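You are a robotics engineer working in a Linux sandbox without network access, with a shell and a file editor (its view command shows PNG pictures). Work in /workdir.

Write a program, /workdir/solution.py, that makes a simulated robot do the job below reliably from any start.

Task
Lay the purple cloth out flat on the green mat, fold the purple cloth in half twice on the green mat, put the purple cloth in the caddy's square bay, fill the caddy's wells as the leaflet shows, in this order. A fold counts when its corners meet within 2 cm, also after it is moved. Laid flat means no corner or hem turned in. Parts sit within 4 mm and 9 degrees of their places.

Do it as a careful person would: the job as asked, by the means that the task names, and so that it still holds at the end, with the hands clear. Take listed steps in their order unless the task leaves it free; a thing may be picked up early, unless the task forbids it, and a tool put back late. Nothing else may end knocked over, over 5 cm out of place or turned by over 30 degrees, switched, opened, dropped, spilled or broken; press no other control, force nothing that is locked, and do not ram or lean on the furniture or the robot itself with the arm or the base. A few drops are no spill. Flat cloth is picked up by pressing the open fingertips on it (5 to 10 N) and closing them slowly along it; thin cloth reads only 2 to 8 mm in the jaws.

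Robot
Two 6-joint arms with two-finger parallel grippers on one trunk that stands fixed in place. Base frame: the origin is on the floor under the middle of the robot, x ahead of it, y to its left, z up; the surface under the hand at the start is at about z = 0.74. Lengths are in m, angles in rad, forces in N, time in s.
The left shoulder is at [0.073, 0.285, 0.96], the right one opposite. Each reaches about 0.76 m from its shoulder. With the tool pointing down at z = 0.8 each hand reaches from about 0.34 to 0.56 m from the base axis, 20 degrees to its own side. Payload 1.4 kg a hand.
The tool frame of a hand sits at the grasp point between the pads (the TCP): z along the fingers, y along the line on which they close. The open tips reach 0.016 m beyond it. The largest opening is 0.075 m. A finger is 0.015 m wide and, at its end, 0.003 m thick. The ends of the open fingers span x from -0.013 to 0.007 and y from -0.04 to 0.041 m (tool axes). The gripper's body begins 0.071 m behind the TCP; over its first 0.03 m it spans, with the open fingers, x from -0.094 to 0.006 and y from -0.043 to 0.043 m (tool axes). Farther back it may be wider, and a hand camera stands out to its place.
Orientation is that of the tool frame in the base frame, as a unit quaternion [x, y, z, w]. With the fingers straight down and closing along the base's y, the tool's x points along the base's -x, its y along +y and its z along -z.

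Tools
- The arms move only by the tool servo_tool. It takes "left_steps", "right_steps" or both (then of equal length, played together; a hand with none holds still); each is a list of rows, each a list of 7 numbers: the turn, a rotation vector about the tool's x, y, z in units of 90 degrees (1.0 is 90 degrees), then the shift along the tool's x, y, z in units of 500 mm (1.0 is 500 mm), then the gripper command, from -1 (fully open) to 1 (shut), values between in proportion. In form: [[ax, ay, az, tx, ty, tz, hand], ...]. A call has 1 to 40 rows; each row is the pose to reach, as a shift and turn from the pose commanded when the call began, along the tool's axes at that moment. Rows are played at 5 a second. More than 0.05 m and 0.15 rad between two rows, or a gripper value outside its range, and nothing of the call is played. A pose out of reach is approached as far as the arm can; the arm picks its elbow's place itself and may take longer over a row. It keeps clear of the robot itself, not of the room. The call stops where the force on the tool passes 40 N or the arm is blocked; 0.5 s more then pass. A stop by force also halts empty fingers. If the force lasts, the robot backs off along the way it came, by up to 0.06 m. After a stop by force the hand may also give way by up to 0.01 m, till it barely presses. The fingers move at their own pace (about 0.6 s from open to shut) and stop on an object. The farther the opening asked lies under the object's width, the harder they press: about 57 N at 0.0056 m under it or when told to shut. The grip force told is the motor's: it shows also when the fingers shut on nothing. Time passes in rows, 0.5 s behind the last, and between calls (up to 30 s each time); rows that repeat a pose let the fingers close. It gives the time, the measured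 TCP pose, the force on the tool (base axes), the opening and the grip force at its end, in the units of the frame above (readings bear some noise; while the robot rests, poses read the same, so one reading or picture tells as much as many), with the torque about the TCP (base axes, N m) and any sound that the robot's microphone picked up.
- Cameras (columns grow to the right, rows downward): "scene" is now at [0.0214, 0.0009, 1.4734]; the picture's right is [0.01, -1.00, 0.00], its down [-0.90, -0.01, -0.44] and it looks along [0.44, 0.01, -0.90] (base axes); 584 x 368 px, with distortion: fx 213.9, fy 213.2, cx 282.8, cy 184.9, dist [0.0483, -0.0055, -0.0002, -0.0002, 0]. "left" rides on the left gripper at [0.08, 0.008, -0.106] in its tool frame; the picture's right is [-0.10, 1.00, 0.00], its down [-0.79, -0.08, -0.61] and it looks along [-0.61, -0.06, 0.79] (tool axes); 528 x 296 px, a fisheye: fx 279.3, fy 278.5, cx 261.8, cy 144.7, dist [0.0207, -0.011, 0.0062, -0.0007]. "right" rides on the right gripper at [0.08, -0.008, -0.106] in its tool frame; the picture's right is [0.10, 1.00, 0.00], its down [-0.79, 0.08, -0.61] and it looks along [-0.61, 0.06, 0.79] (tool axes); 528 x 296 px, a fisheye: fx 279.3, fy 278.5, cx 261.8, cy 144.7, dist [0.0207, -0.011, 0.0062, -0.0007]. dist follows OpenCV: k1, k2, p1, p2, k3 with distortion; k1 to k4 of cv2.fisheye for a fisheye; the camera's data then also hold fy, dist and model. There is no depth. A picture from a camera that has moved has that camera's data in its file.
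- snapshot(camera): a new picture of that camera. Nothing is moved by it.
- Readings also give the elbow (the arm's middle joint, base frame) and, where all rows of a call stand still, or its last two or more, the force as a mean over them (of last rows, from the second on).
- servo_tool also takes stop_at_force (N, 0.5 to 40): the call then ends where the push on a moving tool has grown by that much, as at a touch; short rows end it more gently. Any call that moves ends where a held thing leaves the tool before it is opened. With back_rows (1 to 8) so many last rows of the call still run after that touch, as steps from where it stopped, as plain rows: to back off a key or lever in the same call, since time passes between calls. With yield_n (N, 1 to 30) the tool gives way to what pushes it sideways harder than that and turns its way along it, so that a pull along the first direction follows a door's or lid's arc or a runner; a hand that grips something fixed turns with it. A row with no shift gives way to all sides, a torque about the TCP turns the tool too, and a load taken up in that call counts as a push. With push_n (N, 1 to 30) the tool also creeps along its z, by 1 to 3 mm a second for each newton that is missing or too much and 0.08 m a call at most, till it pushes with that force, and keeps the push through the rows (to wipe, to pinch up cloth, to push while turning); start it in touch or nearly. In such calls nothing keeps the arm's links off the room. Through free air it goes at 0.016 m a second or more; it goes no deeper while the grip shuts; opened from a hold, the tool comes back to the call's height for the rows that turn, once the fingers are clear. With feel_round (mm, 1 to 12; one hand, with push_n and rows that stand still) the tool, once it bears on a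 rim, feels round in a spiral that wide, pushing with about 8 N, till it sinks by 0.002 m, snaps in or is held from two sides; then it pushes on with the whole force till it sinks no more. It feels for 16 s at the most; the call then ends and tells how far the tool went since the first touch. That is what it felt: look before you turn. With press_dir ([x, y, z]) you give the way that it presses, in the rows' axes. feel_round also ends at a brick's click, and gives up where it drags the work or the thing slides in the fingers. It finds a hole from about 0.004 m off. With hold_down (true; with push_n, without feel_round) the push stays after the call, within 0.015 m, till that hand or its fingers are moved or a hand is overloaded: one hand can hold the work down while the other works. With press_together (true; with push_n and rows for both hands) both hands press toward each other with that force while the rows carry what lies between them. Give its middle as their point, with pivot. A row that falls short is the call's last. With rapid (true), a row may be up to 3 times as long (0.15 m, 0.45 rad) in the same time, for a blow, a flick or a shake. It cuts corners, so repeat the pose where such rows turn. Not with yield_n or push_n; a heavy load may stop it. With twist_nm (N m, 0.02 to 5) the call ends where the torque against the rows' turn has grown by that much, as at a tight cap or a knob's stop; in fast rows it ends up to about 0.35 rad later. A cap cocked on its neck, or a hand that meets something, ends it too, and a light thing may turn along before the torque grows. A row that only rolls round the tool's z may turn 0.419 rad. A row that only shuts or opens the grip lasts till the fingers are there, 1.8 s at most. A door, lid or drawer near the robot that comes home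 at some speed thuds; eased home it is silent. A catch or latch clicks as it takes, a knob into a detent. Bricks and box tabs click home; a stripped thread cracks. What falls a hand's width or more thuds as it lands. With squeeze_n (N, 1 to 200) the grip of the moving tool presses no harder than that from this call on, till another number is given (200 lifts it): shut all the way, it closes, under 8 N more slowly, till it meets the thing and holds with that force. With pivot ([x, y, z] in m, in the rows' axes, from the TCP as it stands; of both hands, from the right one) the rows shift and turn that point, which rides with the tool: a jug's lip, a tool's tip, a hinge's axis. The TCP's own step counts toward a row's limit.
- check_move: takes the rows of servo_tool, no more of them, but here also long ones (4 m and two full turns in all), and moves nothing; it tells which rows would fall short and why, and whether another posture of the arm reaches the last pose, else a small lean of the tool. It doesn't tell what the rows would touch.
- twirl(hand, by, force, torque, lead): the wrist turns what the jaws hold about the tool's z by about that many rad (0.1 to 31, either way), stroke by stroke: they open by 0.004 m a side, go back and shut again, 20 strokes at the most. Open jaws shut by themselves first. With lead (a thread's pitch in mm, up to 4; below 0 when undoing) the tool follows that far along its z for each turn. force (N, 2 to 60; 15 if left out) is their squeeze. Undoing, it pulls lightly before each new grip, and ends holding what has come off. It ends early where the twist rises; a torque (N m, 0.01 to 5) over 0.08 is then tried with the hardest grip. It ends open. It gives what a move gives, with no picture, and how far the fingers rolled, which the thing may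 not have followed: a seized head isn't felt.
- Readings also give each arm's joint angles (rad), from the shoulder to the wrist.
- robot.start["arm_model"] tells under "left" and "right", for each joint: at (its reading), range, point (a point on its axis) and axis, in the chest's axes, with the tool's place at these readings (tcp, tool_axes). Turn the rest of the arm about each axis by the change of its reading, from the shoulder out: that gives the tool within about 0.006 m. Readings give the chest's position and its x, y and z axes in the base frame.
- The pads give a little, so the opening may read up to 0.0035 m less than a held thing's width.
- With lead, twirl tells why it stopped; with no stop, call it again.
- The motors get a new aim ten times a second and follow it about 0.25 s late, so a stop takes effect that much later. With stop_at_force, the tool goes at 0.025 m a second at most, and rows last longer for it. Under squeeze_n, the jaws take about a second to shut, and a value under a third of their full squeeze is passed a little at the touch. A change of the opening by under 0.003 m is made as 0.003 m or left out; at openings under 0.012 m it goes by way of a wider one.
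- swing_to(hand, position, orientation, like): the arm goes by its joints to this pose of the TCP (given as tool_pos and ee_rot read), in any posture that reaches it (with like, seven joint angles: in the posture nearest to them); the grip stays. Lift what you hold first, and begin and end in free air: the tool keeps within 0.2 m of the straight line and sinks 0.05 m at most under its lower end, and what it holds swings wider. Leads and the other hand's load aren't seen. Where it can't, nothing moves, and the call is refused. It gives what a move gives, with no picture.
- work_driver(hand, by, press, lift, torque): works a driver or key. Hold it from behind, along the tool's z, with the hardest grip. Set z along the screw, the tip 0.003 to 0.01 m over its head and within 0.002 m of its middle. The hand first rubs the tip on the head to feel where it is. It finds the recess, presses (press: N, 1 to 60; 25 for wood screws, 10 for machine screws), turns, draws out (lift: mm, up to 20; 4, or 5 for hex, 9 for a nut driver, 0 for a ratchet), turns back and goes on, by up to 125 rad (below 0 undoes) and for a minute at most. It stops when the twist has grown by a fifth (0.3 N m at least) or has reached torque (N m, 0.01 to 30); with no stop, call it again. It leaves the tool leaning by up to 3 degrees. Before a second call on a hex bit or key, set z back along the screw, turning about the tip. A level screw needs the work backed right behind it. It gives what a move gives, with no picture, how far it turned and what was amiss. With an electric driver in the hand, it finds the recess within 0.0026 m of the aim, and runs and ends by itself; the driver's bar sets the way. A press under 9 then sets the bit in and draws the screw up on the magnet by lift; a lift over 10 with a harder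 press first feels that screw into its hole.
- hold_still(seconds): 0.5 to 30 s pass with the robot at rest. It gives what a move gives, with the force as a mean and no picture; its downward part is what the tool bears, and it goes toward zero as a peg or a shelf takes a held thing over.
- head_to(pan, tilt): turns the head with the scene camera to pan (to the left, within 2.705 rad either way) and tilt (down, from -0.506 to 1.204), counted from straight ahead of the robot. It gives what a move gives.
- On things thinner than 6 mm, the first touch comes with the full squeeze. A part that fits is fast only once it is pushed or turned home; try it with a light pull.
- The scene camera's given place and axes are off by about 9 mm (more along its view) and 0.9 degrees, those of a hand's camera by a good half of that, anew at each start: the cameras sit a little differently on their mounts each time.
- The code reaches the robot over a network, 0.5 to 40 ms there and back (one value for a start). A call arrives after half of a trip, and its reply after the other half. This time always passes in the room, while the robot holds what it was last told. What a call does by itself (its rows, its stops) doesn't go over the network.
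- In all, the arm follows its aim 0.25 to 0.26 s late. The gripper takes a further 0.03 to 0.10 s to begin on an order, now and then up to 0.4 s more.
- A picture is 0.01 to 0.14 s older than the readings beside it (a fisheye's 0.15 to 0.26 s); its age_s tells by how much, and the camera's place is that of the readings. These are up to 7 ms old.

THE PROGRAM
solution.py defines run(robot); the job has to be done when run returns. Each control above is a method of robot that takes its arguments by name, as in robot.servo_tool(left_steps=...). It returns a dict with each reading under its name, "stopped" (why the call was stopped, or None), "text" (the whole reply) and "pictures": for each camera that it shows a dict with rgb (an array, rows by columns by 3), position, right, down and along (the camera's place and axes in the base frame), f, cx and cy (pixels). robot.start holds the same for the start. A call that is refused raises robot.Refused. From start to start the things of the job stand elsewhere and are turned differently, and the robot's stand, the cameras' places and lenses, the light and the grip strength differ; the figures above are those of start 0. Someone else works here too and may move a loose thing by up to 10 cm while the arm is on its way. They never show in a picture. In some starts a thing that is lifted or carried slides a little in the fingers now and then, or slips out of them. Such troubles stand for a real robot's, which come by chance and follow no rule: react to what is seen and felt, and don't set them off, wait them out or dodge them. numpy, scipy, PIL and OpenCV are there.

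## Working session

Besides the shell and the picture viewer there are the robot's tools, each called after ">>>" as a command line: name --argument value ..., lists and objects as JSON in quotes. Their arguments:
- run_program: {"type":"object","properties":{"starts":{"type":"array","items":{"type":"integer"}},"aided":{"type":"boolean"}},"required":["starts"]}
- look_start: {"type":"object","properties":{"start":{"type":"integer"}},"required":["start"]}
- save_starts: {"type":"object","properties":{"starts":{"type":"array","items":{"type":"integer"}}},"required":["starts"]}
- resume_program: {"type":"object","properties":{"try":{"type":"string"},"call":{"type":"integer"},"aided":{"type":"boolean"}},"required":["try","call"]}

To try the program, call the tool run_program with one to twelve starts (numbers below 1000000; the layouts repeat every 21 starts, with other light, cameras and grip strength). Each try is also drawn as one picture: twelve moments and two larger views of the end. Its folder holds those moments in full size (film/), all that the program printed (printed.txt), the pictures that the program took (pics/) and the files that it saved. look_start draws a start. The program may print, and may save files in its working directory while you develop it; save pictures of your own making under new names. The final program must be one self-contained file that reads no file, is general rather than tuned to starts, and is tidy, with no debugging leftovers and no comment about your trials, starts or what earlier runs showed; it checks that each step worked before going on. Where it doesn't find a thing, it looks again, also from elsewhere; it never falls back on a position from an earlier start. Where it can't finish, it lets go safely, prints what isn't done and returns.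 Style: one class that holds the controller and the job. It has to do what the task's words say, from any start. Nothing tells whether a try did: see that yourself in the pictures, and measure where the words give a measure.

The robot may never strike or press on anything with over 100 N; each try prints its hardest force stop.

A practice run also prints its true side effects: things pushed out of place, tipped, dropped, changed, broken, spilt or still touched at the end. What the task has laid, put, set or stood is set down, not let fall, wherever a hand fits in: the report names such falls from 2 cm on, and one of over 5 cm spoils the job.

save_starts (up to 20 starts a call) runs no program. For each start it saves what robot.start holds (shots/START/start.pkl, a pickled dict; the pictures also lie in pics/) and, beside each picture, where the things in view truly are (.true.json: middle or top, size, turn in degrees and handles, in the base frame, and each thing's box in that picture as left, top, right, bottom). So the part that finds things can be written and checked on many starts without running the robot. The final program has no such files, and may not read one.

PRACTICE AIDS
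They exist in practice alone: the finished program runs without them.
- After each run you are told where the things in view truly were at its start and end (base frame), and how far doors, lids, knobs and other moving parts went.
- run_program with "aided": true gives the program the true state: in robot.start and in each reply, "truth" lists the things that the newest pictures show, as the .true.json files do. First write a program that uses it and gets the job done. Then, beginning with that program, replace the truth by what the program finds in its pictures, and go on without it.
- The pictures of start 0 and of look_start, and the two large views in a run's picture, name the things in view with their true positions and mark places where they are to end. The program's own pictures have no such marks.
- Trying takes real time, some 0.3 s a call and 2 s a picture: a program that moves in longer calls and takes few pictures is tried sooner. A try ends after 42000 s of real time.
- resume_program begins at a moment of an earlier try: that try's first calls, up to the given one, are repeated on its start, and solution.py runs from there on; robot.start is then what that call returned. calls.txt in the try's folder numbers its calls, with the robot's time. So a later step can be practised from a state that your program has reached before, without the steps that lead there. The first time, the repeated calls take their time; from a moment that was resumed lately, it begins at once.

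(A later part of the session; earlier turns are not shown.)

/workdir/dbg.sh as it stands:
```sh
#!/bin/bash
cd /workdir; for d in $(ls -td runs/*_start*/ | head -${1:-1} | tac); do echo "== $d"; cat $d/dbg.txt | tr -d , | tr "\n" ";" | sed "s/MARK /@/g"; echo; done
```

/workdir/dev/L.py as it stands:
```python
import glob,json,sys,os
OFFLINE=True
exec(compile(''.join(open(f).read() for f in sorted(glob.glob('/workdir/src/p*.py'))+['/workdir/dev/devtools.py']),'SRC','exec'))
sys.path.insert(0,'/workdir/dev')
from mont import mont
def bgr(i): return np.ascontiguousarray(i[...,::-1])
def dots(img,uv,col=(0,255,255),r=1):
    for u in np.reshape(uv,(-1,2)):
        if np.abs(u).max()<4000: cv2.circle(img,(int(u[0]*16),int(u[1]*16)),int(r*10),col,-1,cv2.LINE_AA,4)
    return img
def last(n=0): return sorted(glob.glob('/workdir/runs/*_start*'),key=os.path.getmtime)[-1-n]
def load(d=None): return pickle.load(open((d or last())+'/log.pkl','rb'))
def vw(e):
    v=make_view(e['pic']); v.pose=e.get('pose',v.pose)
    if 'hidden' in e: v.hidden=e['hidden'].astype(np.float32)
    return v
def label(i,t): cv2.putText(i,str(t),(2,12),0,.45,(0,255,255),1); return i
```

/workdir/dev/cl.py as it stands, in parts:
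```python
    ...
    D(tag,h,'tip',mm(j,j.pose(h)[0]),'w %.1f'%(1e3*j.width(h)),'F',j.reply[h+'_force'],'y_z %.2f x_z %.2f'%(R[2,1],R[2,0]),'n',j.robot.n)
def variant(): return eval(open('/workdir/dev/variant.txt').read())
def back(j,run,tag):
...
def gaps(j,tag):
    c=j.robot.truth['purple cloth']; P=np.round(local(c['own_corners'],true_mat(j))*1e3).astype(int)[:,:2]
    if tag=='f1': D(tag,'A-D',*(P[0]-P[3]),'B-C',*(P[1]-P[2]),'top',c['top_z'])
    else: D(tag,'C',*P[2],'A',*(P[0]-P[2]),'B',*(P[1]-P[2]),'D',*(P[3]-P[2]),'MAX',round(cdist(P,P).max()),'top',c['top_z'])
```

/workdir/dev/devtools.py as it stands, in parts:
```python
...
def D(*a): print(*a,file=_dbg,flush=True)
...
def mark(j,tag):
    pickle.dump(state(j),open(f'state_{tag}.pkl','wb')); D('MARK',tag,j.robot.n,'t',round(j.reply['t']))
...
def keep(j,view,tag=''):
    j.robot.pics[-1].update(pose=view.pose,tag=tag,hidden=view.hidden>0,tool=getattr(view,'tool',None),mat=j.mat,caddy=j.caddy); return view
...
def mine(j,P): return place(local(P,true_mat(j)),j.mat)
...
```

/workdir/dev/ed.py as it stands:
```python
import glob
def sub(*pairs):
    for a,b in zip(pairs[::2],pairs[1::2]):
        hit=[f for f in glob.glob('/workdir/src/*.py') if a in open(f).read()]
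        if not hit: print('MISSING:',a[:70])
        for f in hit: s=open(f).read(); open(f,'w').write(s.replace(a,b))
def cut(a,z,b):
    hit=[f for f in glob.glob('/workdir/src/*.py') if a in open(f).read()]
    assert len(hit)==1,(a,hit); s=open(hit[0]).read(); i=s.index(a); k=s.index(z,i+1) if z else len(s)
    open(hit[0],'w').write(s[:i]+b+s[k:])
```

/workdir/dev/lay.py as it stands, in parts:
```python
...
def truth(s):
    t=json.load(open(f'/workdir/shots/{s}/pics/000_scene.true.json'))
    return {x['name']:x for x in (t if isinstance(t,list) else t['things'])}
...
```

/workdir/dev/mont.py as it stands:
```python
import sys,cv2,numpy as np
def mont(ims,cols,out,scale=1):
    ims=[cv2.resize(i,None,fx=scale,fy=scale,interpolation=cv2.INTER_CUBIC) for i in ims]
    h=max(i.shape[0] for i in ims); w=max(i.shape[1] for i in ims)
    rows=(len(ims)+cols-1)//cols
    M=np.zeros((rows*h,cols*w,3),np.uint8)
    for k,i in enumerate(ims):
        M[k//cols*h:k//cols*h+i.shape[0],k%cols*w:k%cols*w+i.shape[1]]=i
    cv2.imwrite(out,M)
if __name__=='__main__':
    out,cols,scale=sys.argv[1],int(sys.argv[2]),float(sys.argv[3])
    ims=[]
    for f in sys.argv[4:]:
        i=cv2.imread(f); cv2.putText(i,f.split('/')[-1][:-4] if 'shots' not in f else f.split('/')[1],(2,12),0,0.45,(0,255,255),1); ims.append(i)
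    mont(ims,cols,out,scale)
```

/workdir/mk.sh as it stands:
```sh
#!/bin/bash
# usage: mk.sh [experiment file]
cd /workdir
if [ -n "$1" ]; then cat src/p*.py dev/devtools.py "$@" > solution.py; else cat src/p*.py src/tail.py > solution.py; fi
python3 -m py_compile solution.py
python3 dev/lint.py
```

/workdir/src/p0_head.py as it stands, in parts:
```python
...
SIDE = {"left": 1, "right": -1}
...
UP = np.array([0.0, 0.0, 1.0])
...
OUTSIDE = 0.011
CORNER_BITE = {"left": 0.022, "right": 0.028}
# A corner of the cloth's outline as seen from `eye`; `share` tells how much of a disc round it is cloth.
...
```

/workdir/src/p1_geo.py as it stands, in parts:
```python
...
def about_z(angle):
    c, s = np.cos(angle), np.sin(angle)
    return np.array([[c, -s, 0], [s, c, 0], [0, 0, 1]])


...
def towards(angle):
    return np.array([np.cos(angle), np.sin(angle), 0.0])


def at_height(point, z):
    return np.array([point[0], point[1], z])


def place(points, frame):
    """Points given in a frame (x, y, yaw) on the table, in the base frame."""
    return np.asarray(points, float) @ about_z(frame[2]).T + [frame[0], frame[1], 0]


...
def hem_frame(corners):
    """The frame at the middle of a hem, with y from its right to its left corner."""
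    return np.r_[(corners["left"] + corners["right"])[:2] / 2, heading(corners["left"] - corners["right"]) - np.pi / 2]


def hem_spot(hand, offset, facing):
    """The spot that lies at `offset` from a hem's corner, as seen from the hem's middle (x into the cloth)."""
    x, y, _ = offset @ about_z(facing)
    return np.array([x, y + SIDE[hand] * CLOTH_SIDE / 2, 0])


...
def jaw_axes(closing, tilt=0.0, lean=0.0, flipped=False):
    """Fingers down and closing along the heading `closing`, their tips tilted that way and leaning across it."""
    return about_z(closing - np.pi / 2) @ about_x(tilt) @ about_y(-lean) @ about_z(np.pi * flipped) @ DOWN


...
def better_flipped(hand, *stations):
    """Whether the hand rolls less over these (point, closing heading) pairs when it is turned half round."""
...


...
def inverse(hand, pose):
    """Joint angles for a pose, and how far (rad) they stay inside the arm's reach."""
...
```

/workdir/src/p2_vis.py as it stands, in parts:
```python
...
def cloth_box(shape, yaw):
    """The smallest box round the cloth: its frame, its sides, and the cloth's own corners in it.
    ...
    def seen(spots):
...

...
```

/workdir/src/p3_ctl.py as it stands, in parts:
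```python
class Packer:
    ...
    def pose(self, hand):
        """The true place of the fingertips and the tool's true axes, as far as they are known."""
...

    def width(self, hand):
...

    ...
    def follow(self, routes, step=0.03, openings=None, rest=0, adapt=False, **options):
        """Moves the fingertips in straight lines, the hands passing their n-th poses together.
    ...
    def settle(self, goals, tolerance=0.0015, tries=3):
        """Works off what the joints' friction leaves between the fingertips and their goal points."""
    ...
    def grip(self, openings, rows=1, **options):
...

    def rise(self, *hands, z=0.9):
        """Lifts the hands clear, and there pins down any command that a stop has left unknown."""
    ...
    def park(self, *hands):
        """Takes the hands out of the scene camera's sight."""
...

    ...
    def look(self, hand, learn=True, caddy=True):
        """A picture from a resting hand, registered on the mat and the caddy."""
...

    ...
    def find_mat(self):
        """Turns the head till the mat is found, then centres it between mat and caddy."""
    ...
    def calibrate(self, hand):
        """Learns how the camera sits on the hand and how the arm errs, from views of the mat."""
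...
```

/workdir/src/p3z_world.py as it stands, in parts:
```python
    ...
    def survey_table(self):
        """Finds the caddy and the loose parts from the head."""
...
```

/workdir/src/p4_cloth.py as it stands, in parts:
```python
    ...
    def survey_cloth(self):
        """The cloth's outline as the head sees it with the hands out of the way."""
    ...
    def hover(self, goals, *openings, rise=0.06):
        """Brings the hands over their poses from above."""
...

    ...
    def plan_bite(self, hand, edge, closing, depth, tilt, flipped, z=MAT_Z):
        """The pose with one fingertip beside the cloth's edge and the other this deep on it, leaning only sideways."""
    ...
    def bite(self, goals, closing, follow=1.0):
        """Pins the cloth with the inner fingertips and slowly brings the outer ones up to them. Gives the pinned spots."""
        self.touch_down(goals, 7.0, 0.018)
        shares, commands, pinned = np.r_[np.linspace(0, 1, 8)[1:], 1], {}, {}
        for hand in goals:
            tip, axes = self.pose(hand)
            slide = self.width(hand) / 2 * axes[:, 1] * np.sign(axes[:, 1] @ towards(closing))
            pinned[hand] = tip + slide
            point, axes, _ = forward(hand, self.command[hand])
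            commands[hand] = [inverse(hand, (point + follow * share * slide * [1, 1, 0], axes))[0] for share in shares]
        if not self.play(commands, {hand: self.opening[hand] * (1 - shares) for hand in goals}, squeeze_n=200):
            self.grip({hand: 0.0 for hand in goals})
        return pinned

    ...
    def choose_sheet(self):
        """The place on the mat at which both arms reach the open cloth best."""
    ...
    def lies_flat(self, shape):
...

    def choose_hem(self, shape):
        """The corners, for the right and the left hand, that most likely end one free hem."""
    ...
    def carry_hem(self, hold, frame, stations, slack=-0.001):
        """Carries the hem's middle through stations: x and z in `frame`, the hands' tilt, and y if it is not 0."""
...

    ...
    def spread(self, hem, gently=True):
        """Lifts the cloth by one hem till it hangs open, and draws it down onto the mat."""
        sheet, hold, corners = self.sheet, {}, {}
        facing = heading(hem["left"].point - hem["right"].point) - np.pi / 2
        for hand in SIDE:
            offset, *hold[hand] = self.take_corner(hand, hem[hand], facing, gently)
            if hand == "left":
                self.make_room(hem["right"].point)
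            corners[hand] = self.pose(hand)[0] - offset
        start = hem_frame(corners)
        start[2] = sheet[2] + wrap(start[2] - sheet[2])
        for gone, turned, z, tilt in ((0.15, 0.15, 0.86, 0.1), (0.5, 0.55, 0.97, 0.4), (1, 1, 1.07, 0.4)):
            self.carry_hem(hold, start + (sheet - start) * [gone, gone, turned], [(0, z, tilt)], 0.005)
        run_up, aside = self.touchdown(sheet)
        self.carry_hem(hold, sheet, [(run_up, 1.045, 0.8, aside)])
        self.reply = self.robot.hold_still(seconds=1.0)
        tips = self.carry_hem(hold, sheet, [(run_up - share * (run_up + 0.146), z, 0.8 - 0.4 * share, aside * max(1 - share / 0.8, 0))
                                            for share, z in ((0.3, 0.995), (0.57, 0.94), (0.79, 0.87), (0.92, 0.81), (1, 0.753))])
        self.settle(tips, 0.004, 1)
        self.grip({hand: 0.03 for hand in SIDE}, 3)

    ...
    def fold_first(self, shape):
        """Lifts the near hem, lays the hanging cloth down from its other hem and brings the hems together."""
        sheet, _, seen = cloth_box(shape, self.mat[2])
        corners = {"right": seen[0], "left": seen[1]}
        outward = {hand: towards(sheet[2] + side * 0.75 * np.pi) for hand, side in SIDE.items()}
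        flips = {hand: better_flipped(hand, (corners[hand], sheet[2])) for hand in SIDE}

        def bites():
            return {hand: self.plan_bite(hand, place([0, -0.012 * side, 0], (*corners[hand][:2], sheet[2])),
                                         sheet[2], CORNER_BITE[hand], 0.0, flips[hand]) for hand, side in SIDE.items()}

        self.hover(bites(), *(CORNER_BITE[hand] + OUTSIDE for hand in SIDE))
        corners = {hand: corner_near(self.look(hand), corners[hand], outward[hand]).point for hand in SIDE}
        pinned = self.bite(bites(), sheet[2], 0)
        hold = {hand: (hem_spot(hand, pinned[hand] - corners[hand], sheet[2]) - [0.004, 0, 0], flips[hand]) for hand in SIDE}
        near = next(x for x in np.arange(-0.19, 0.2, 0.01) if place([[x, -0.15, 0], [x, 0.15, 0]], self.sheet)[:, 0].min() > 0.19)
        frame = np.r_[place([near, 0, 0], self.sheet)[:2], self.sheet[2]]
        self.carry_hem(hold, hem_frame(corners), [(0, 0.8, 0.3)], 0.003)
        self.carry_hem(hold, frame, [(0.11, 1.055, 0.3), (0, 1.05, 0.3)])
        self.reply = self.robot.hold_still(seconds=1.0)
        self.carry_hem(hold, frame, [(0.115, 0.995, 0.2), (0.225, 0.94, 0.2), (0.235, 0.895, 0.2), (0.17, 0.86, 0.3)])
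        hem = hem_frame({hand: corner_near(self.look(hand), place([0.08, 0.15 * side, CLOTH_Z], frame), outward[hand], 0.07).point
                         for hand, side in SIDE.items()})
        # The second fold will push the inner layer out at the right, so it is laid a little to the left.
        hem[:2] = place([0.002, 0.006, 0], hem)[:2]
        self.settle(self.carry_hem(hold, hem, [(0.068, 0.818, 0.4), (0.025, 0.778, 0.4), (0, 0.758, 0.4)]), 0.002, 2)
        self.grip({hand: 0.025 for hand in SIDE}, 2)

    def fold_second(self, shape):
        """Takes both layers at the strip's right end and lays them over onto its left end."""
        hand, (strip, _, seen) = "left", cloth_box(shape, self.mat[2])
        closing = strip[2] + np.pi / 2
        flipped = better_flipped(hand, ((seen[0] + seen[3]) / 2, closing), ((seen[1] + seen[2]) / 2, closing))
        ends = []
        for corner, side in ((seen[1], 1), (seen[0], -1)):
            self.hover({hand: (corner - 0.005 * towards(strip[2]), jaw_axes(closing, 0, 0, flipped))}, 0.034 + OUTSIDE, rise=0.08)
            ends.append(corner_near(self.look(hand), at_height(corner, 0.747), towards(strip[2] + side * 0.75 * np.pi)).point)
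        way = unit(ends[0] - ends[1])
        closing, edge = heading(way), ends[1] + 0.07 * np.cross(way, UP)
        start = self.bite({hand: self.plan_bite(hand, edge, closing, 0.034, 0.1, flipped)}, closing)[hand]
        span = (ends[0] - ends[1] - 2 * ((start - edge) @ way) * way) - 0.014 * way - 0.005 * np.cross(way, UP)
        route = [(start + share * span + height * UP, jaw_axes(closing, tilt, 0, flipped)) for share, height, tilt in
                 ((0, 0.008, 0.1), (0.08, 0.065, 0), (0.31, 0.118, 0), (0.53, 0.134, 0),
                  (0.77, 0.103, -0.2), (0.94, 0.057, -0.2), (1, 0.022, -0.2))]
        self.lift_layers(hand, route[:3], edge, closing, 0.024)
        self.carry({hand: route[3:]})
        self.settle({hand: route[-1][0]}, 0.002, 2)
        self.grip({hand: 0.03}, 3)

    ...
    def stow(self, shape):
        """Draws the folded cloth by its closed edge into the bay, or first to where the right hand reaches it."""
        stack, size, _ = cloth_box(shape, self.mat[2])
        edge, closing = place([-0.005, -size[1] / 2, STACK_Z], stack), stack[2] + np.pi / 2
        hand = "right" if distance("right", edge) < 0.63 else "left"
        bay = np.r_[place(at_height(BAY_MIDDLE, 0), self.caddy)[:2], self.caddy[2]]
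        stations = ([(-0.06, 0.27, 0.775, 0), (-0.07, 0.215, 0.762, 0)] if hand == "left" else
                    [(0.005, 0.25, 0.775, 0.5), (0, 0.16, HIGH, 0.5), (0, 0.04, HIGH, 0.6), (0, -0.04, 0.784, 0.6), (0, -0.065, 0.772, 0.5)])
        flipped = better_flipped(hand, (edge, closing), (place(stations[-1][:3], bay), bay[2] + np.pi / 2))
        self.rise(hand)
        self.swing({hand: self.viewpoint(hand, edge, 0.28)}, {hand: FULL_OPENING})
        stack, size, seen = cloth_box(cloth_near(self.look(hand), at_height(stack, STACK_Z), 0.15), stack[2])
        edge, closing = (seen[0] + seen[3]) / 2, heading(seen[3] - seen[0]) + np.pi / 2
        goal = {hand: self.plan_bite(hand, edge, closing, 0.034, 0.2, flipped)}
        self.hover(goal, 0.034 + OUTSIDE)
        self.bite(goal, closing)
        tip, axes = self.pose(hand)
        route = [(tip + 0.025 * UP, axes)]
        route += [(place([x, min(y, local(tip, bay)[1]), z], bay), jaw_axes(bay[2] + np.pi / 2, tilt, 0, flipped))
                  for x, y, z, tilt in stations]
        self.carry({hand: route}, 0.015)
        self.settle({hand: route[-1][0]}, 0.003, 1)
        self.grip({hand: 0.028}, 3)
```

View /workdir/view/a.png

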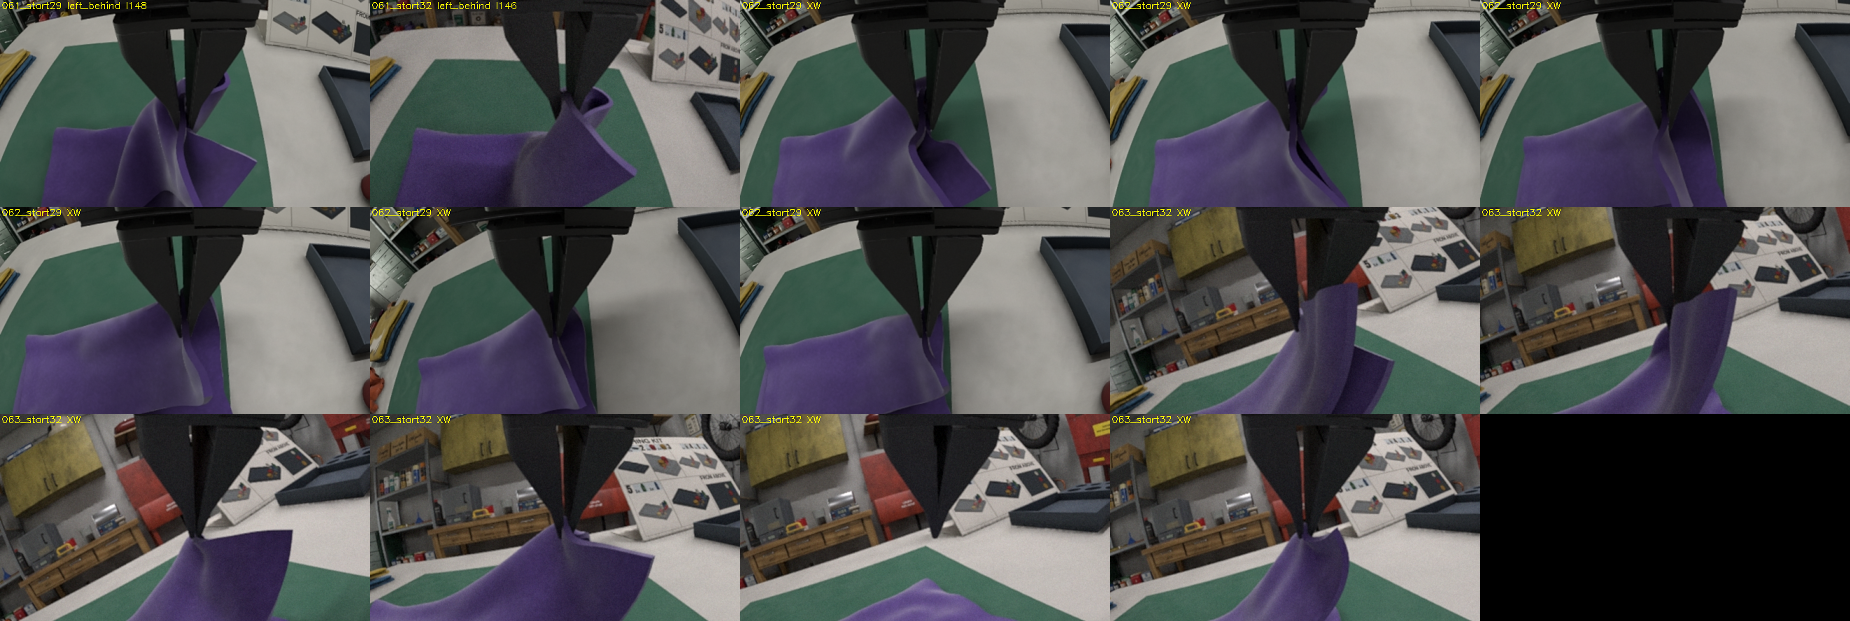

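```bash
cd /workdir/dev; cat > /tmp/p.py <<'E'
import sys; sys.path.insert(0,'/workdir/dev')
from ed import *
sub('''inverse(hand, (point + follow * share * slide * [1, 1, 0], axes))[0] for share in shares]''',
'''inverse(hand, (point + follow * (share * slide * [1, 1, 0] + LEAD * towards(closing)), axes))[0] for share in shares]''',
'np.r_[np.linspace(0, 1, 8)[1:], 1], {}, {}','np.r_[np.linspace(0, 1, 8), 1], {}, {}',
'CORNER_BITE =','''# The soft arm is led this far into the cloth, so that the outer fingertip slides and the inner one stays.
LEAD = 0.012
CORNER_BITE =''',
'''        self.settle(tips, 0.004, 1)
''','''        self.settle({hand: tip + 0.008 * SIDE[hand] * towards(sheet[2] + np.pi / 2) for hand, tip in tips.items()}, 0.003, 1)
''',
'hem[:2] = place([0.002, 0.006, 0], hem)[:2]','hem[:2] = place([-0.002, 0.006, 0], hem)[:2]',
'''- 0.014 * way - 0.005 * np.cross(way, UP)''','- 0.005 * way',
'(0, -0.04, 0.784, 0.6), (0, -0.065, 0.772, 0.5)','(0, -0.025, 0.786, 0.6), (0, -0.05, 0.77, 0.5)')
E
python3 /tmp/p.py; cat > e32.py <<'E'
def experiment(j):
    j.park(); j.find_mat()
    for h in SIDE: j.calibrate(h); j.park(h)
    j.survey_table(); j.sheet=j.choose_sheet()
    s=j.survey_cloth(); j.spread(j.choose_hem(s))
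    def T():
        P=mine(j,j.robot.truth['purple cloth']['own_corners']); return {'right':P[0],'left':P[1]}
    s=j.survey_cloth(); keep(j,s.view,'Xlaid'); D('laid %d'%j.lies_flat(s),'hem',round(1e3*np.linalg.norm(T()['left']-T()['right']))); mark(j,'laid')
    V=[(.022,0,0),(.022,1,0),(.022,1,.15)]; out=[]; rng=np.random.default_rng()
    for k in np.r_[rng.permutation(3),rng.permutation(3),rng.permutation(3)]:
        depth,fo,tilt=V[k]; lat=.013
        c=T(); hem=hem_frame(c); y=hem[2]; fl={h:better_flipped(h,(c[h],y)) for h in SIDE}
        if not out: home=hem
        B=lambda:{h:j.plan_bite(h,place([0,-lat*sd,0],(*c[h][:2],y)),y,depth,tilt,fl[h]) for h,sd in SIDE.items()}
        if not out: j.hover(B(),depth+OUTSIDE,depth+OUTSIDE); [j.look(h) for h in SIDE]
        j.follow({h:[(p[0]+.04*UP,p[1])] for h,p in B().items()},openings={h:depth+OUTSIDE for h in SIDE})
        pin=j.bite(B(),y,fo); hold={h:(hem_spot(h,pin[h]-c[h],y),fl[h]) for h in SIDE}; end={h:(j.pose(h)[0]-pin[h])@towards(y) for h in SIDE}
        with suppress(Trouble): j.carry_hem(hold,home,[(0.01,.8,.3)],.003)
        keep(j,j.look('right',False),'Xr%d'%k); e=T(); deep={h:(j.pose(h)[0]-e[h])@j.pose(h)[1] for h in SIDE}
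        with suppress(Trouble): j.carry_hem(hold,home,[(-.008,0.756,0.4)])
        tip={h:j.pose(h)[0] for h in SIDE}; w={h:j.width(h) for h in SIDE}
        j.grip({h:.025 for h in SIDE},2); j.rise(*SIDE,z=.81); j.look('right'); e=T()
        out+=[dict(k=k,h=h,w=w[h],end=end[h],deep=deep[h],land=(tip[h]-e[h]-pin[h]+c[h])@about_z(y)) for h in SIDE]; pickle.dump(out,open('bites.pkl','wb'))
    j.fold_first(j.survey_cloth()); s=j.survey_cloth(); gaps(j,'f1'); mark(j,'fold1')
    h='left'; strip,_,seen=cloth_box(s,j.mat[2]); c=strip[2]+np.pi/2; X=towards(strip[2]); fl=better_flipped(h,(seen[0],c),(seen[1],c))
    j.hover({h:(seen[0]+.02*X,jaw_axes(c,0,0,fl))},.045,rise=.08); v=j.look(h); V=[(.034,.1),(.034,.2),(.028,.2)]
    for k in np.r_[rng.permutation(3),rng.permutation(3)]:
        depth,tilt=V[k]; P=mine(j,j.robot.truth['purple cloth']['own_corners']); edge=P[3]+.07*X
        G=j.plan_bite(h,edge,c,depth,tilt,fl); j.follow({h:[(G[0]+.05*UP,G[1])]},openings={h:depth+OUTSIDE})
        pin=j.bite({h:G},c)[h]; w0=j.width(h); p,R=j.pose(h)
        j.follow({h:[(pin+.07*UP+.02*towards(c),R)]},.02,adapt=True); keep(j,j.look(h,False),'XW'); Z=[round(1e3*(x[2]-.744)) for x in j.robot.truth['purple cloth']['own_corners']]
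        D('k%d'%k,'AD',round((P[0]-P[3])@towards(c)*1e3),'end',round((p-pin)@towards(c)*1e3),'w%.1f %.1f'%(w0*1e3,j.width(h)*1e3),'D',Z[3])
        j.follow({h:[(at_height(pin-.004*towards(c),.757),R)]},.02,adapt=True); j.grip({h:.03},3)
        j.follow({h:[(at_height(pin,.81),R)]},adapt=True); j.look(h)
E
cat > t12.py <<'E'
from L import *
R=[r for d in sorted(glob.glob('/workdir/runs/'+sys.argv[1]+'*')) if os.path.exists(d+'/bites.pkl') for r in pickle.load(open(d+'/bites.pkl','rb'))]
for k in sorted({r['k'] for r in R}):
  for h in SIDE:
    Q=[r for r in R if r['k']==k and r['h']==h]; G=[r for r in Q if r['w']>.0007]
    print(k,h[0],len(G),'/',len(Q),'end %.0f'%(1e3*np.mean([r['end'] for r in Q])),'deep',*[round(1e3*r['deep'][2]) for r in G],'land',(1e3*np.mean([r['land'][:2] for r in G],0)).round(),(1e3*np.std([r['land'][:2] for r in G],0)).round(1))
E
cd ..; ./mk.sh dev/cl.py dev/e32.py
```

```text
(no output)
```

>>> run_program --starts '[22,29,31,32,33]' --aided true

```text
start 22: the program ran to its end; ended at 481 s after 376 calls; force stops 1, the hardest at 40 N; side effects: none; picture: runs/064_start22/film.png
truly, at the start (base frame, m): purple cloth middle [0.424, -0.207, 0.749], its own corners [[0.522, -0.254, 0.762], [0.242, -0.185, 0.766], [0.299, -0.187, 0.748], [0.587, -0.154, 0.743]], 43% lying open; green mat top [0.443, 0.087, 0.741], turned -84.0 degrees; caddy's square bay top [0.526, -0.386, 0.745], turned -84.0 degrees; wax tin middle [0.265, -0.42, 0.76], turned 27.0 degrees; chrome paste tin middle [0.364, -0.424, 0.76], turned 151.0 degrees; alloy polish bottle middle [0.278, -0.541, 0.782], turned 158.0 degrees; touch-up paint bottle middle [0.348, -0.5, 0.77], turned -160.0 degrees; visor spray bottle middle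 [0.312, -0.651, 0.785], turned 33.0 degrees; saddle soap bottle middle [0.374, -0.335, 0.78], turned 28.0 degrees; spoke brush middle [0.405, -0.608, 0.777], turned 71.0 degrees; caddy middle [0.532, -0.446, 0.755], turned -84.0 degrees
truly, at the end (base frame, m): purple cloth middle [0.421, 0.099, 0.751], its own corners [[0.441, -0.036, 0.752], [0.322, 0.218, 0.754], [0.315, 0.23, 0.745], [0.449, -0.011, 0.744]], 47% lying open; green mat top [0.443, 0.087, 0.741], turned -84.0 degrees; caddy's square bay top [0.526, -0.386, 0.745], turned -84.0 degrees; wax tin middle [0.265, -0.42, 0.76], turned 27.0 degrees; chrome paste tin middle [0.364, -0.424, 0.76], turned 151.0 degrees; alloy polish bottle middle [0.278, -0.541, 0.782], turned 158.0 degrees; touch-up paint bottle middle [0.348, -0.5, 0.77], turned -160.0 degrees; visor spray bottle middle [0.312, -0.651, 0.785], turned 33.0 degrees; saddle soap bottle middle [0.374, -0.335, 0.78], turned 28.0 degrees; spoke brush middle [0.405, -0.608, 0.777], turned 71.0 degrees

start 29: the program ran to its end; ended at 522 s after 390 calls; force stops 0; side effects: none; picture: runs/064_start29/film.png
truly, at the start (base frame, m): purple cloth middle [0.429, 0.107, 0.749], its own corners [[0.517, 0.046, 0.762], [0.253, 0.159, 0.766], [0.308, 0.148, 0.748], [0.598, 0.133, 0.743]], 43% lying open; green mat top [0.495, 0.394, 0.741], turned -93.0 degrees; caddy's square bay top [0.5, -0.085, 0.745], turned -93.0 degrees; wax tin middle [0.306, -0.125, 0.76], turned 164.0 degrees; chrome paste tin middle [0.352, -0.001, 0.76], turned 111.0 degrees; alloy polish bottle middle [0.244, -0.031, 0.782], turned 36.0 degrees; touch-up paint bottle middle [0.243, -0.194, 0.77], turned -21.0 degrees; visor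 spray bottle middle [0.348, -0.193, 0.785], turned 21.0 degrees; saddle soap bottle middle [0.261, -0.256, 0.78], turned -136.0 degrees; spoke brush middle [0.338, -0.313, 0.777], turned -81.0 degrees; caddy middle [0.496, -0.146, 0.755], turned -93.0 degrees
truly, at the end (base frame, m): purple cloth middle [0.407, 0.317, 0.749], its own corners [[0.346, 0.193, 0.75], [0.328, 0.43, 0.756], [0.332, 0.477, 0.745], [0.327, 0.178, 0.746]], 52% lying open; green mat top [0.495, 0.394, 0.741], turned -93.0 degrees; caddy's square bay top [0.5, -0.085, 0.745], turned -93.0 degrees; wax tin middle [0.306, -0.125, 0.76], turned 164.0 degrees; chrome paste tin middle [0.352, -0.001, 0.76], turned 111.0 degrees; alloy polish bottle middle [0.244, -0.031, 0.782], turned 36.0 degrees; saddle soap bottle middle [0.261, -0.256, 0.78], turned -136.0 degrees; spoke brush middle [0.338, -0.313, 0.777], turned -81.0 degrees; caddy middle [0.496, -0.146, 0.755], turned -93.0 degrees

start 31: the program ran to its end; ended at 498 s after 392 calls; force stops 0; side effects: none; picture: runs/064_start31/film.png
truly, at the start (base frame, m): purple cloth middle [0.482, 0.069, 0.749], its own corners [[0.571, 0.008, 0.762], [0.306, 0.12, 0.766], [0.362, 0.109, 0.748], [0.652, 0.096, 0.743]], 43% lying open; green mat top [0.547, 0.356, 0.741], turned -93.0 degrees; caddy's square bay top [0.554, -0.123, 0.745], turned -93.0 degrees; wax tin middle [0.314, -0.125, 0.76], turned -27.0 degrees; chrome paste tin middle [0.35, -0.248, 0.76], turned -39.0 degrees; alloy polish bottle middle [0.312, -0.05, 0.782], turned 32.0 degrees; touch-up paint bottle middle [0.354, -0.327, 0.77], turned 153.0 degrees; visor spray bottle middle [0.404, -0.327, 0.785], turned -62.0 degrees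; saddle soap bottle middle [0.417, -0.05, 0.78], turned 150.0 degrees; spoke brush middle [0.395, -0.153, 0.777], turned 117.0 degrees; caddy middle [0.552, -0.184, 0.755], turned -93.0 degrees
truly, at the end (base frame, m): purple cloth middle [0.443, 0.304, 0.749], its own corners [[0.387, 0.145, 0.749], [0.368, 0.44, 0.755], [0.37, 0.454, 0.754], [0.431, 0.188, 0.744]], 53% lying open; green mat top [0.547, 0.356, 0.741], turned -93.0 degrees; caddy's square bay top [0.554, -0.123, 0.745], turned -93.0 degrees; chrome paste tin middle [0.35, -0.248, 0.76], turned -39.0 degrees; touch-up paint bottle middle [0.354, -0.327, 0.77], turned 153.0 degrees; visor spray bottle middle [0.404, -0.327, 0.785], turned -62.0 degrees; saddle soap bottle middle [0.417, -0.05, 0.78], turned 150.0 degrees; caddy middle [0.552, -0.184, 0.755], turned -93.0 degrees

start 32: the program ran to its end; ended at 510 s after 386 calls; force stops 0; side effects: none; picture: runs/064_start32/film.png
truly, at the start (base frame, m): purple cloth middle [0.531, -0.209, 0.749], its own corners [[0.628, -0.255, 0.762], [0.349, -0.187, 0.766], [0.405, -0.189, 0.748], [0.693, -0.155, 0.743]], 43% lying open; green mat top [0.549, 0.085, 0.741], turned -83.0 degrees; caddy's square bay top [0.633, -0.387, 0.745], turned -83.0 degrees; wax tin middle [0.412, -0.489, 0.76], turned 68.0 degrees; chrome paste tin middle [0.462, -0.358, 0.76], turned -9.0 degrees; alloy polish bottle middle [0.499, -0.573, 0.782], turned 27.0 degrees; touch-up paint bottle middle [0.444, -0.639, 0.77], turned 32.0 degrees; visor spray bottle middle [0.435, -0.583, 0.785], turned -165.0 degrees; saddle soap bottle middle [0.396, -0.343, 0.78], turned -105.0 degrees; spoke brush middle [0.495, -0.501, 0.777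], turned 171.0 degrees; caddy middle [0.64, -0.448, 0.755], turned -83.0 degrees
truly, at the end (base frame, m): purple cloth middle [0.488, 0.101, 0.753], its own corners [[0.516, -0.03, 0.744], [0.396, 0.218, 0.755], [0.388, 0.223, 0.745], [0.506, 0.006, 0.744]], 42% lying open; caddy's square bay top [0.633, -0.387, 0.745], turned -83.0 degrees; wax tin middle [0.412, -0.489, 0.76], turned 68.0 degrees; chrome paste tin middle [0.462, -0.358, 0.76], turned -9.0 degrees; alloy polish bottle middle [0.499, -0.573, 0.782], turned 27.0 degrees; touch-up paint bottle middle [0.444, -0.639, 0.77], turned 32.0 degrees; visor spray bottle middle [0.435, -0.583, 0.785], turned -165.0 degrees; saddle soap bottle middle [0.396, -0.343, 0.78], turned -105.0 degrees; spoke brush middle [0.495, -0.501, 0.777], turned 171.0 degrees

start 33: the program ran to its end; ended at 489 s after 378 calls; force stops 0; side effects: none; picture: runs/064_start33/film.png
truly, at the start (base frame, m): purple cloth middle [0.425, -0.22, 0.749], its own corners [[0.515, -0.279, 0.762], [0.247, -0.174, 0.766], [0.303, -0.184, 0.748], [0.593, -0.188, 0.743]], 43% lying open; green mat top [0.481, 0.069, 0.741], turned -91.0 degrees; caddy's square bay top [0.502, -0.41, 0.745], turned -91.0 degrees; wax tin middle [0.354, -0.432, 0.76], turned -89.0 degrees; chrome paste tin middle [0.328, -0.62, 0.76], turned 100.0 degrees; alloy polish bottle middle [0.352, -0.337, 0.782], turned -26.0 degrees; touch-up paint bottle middle [0.353, -0.501, 0.77], turned -58.0 degrees; visor spray bottle middle [0.259, -0.597, 0.785], turned 107.0 degrees; saddle soap bottle middle [0.26, -0.447, 0.78], turned 88.0 degrees; spoke brush middle [0.245, -0.385, 0.777], turned -16.0 degrees; caddy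 middle [0.501, -0.471, 0.755], turned -91.0 degrees
truly, at the end (base frame, m): purple cloth middle [0.434, 0.06, 0.75], its own corners [[0.379, -0.067, 0.755], [0.344, 0.168, 0.756], [0.352, 0.216, 0.747], [0.374, -0.083, 0.744]], 51% lying open; green mat top [0.481, 0.069, 0.741], turned -91.0 degrees; caddy's square bay top [0.502, -0.41, 0.745], turned -91.0 degrees; wax tin middle [0.354, -0.432, 0.76], turned -89.0 degrees; chrome paste tin middle [0.328, -0.62, 0.76], turned 100.0 degrees; alloy polish bottle middle [0.352, -0.337, 0.782], turned -26.0 degrees; touch-up paint bottle middle [0.353, -0.501, 0.77], turned -58.0 degrees; visor spray bottle middle [0.259, -0.597, 0.785], turned 107.0 degrees; saddle soap bottle middle [0.26, -0.447, 0.78], turned 88.0 degrees; spoke brush middle [0.245, -0.385, 0.777], turned -16.0 degrees
```

```bash
cd /workdir; ./dbg.sh 5 | sed 's/the held thing left the tool/left/g'; cd dev; python3 t12.py 064
```

```text
== runs/064_start33/
laid 1 hem 281;@laid 75 t 128;!198 5 (left hand): left;f1 A-D -18 9 B-C -2 6 top 0.761;@fold1 255 t 369;k2 AD 10 end -6 w3.6 3.6 D 90;k0 AD 7 end -10 w6.3 4.3 D 81;k1 AD 2 end -13 w4.3 4.3 D 46;k0 AD -14 end -5 w7.6 6.6 D 3;k1 AD -15 end -12 w6.9 6.9 D 74;k2 AD -24 end -14 w4.0 3.6 D 0;@end 374 t 486;
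== runs/064_start31/
laid 1 hem 294;@laid 75 t 134;!221 6 (right hand): left;f1 A-D 5 0 B-C -2 -3 top 0.762;@fold1 282 t 386;k2 AD 0 end -7 w6.1 4.0 D 76;k0 AD 0 end -1 w8.0 6.7 D 61;k1 AD -4 end -9 w8.4 8.2 D 41;k1 AD -12 end -6 w4.4 4.2 D 28;k0 AD -12 end -2 w8.2 6.3 D 55;k2 AD -12 end -2 w5.9 5.7 D 14;@end 388 t 495;
== runs/064_start22/
laid 1 hem 285;@laid 75 t 139;f1 A-D -1 9 B-C -2 7 top 0.763;@fold1 255 t 365;!263 2 (left hand): the force on the tool passed its limit at 40 N (the readings are from after the stop);k1 AD 9 end -9 w6.1 3.6 D 41;k2 AD -1 end -11 w7.9 7.6 D 0;k0 AD -16 end -15 w8.3 7.9 D 2;k1 AD -48 end -20 w7.2 2.9 D 0;k0 AD -41 end -4 w9.0 8.3 D 0;k2 AD -1 end -3 w8.3 7.2 D 22;@end 372 t 478;
== runs/064_start32/
laid 1 hem 296;@laid 77 t 137;!141 6 (left hand): left;f1 A-D -10 12 B-C -2 3 top 0.764;@fold1 266 t 369;k0 AD 12 end -7 w6.5 6.5 D 10;k2 AD -29 end -17 w3.9 3.2 D 0;k1 AD -36 end -21 w7.0 6.0 D 0;k0 AD -12 end -7 w6.8 6.5 D 6;k2 AD -31 end -11 w0.0 0.0 D 0;k1 AD -31 end -22 w2.9 2.7 D 0;@end 382 t 507;
== runs/064_start29/
laid 1 hem 291;@laid 75 t 139;!147 6 (left hand): left;f1 A-D 1 8 B-C 1 1 top 0.762;@fold1 282 t 400;k0 AD 8 end -3 w6.0 5.3 D 75;k2 AD 0 end -6 w3.5 3.0 D 80;k1 AD -4 end -1 w4.6 4.4 D 70;k1 AD -12 end -11 w7.6 7.1 D 77;k2 AD -14 end -6 w7.1 5.5 D 2;k0 AD -22 end -15 w4.4 4.1 D 3;@end 386 t 519;
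0 l 15 / 15 end -8 deep 2 13 13 13 12 15 15 15 14 10 13 16 13 14 11 land [-7.  2.] [3.  1.6]
0 r 15 / 15 end -8 deep 0 11 11 13 12 14 5 9 15 10 11 10 1 11 7 land [-4.  0.] [4.7 2.4]
1 l 15 / 15 end -4 deep 13 13 12 4 16 13 15 14 16 3 13 17 13 12 16 land [-7.  2.] [3.6 2.5]
1 r 15 / 15 end 2 deep 12 10 10 5 12 11 10 9 1 -9 -2 9 6 -2 -3 land [-5. -1.] [5.1 1.6]
2 l 15 / 15 end -4 deep 12 13 13 16 13 16 8 14 14 14 14 13 4 14 13 land [-6.  3.] [3.1 3.1]
2 r 15 / 15 end 0 deep 7 3 12 10 13 12 4 9 10 12 11 11 8 9 8 land [-4.  0.] [4.5 3.2]
```

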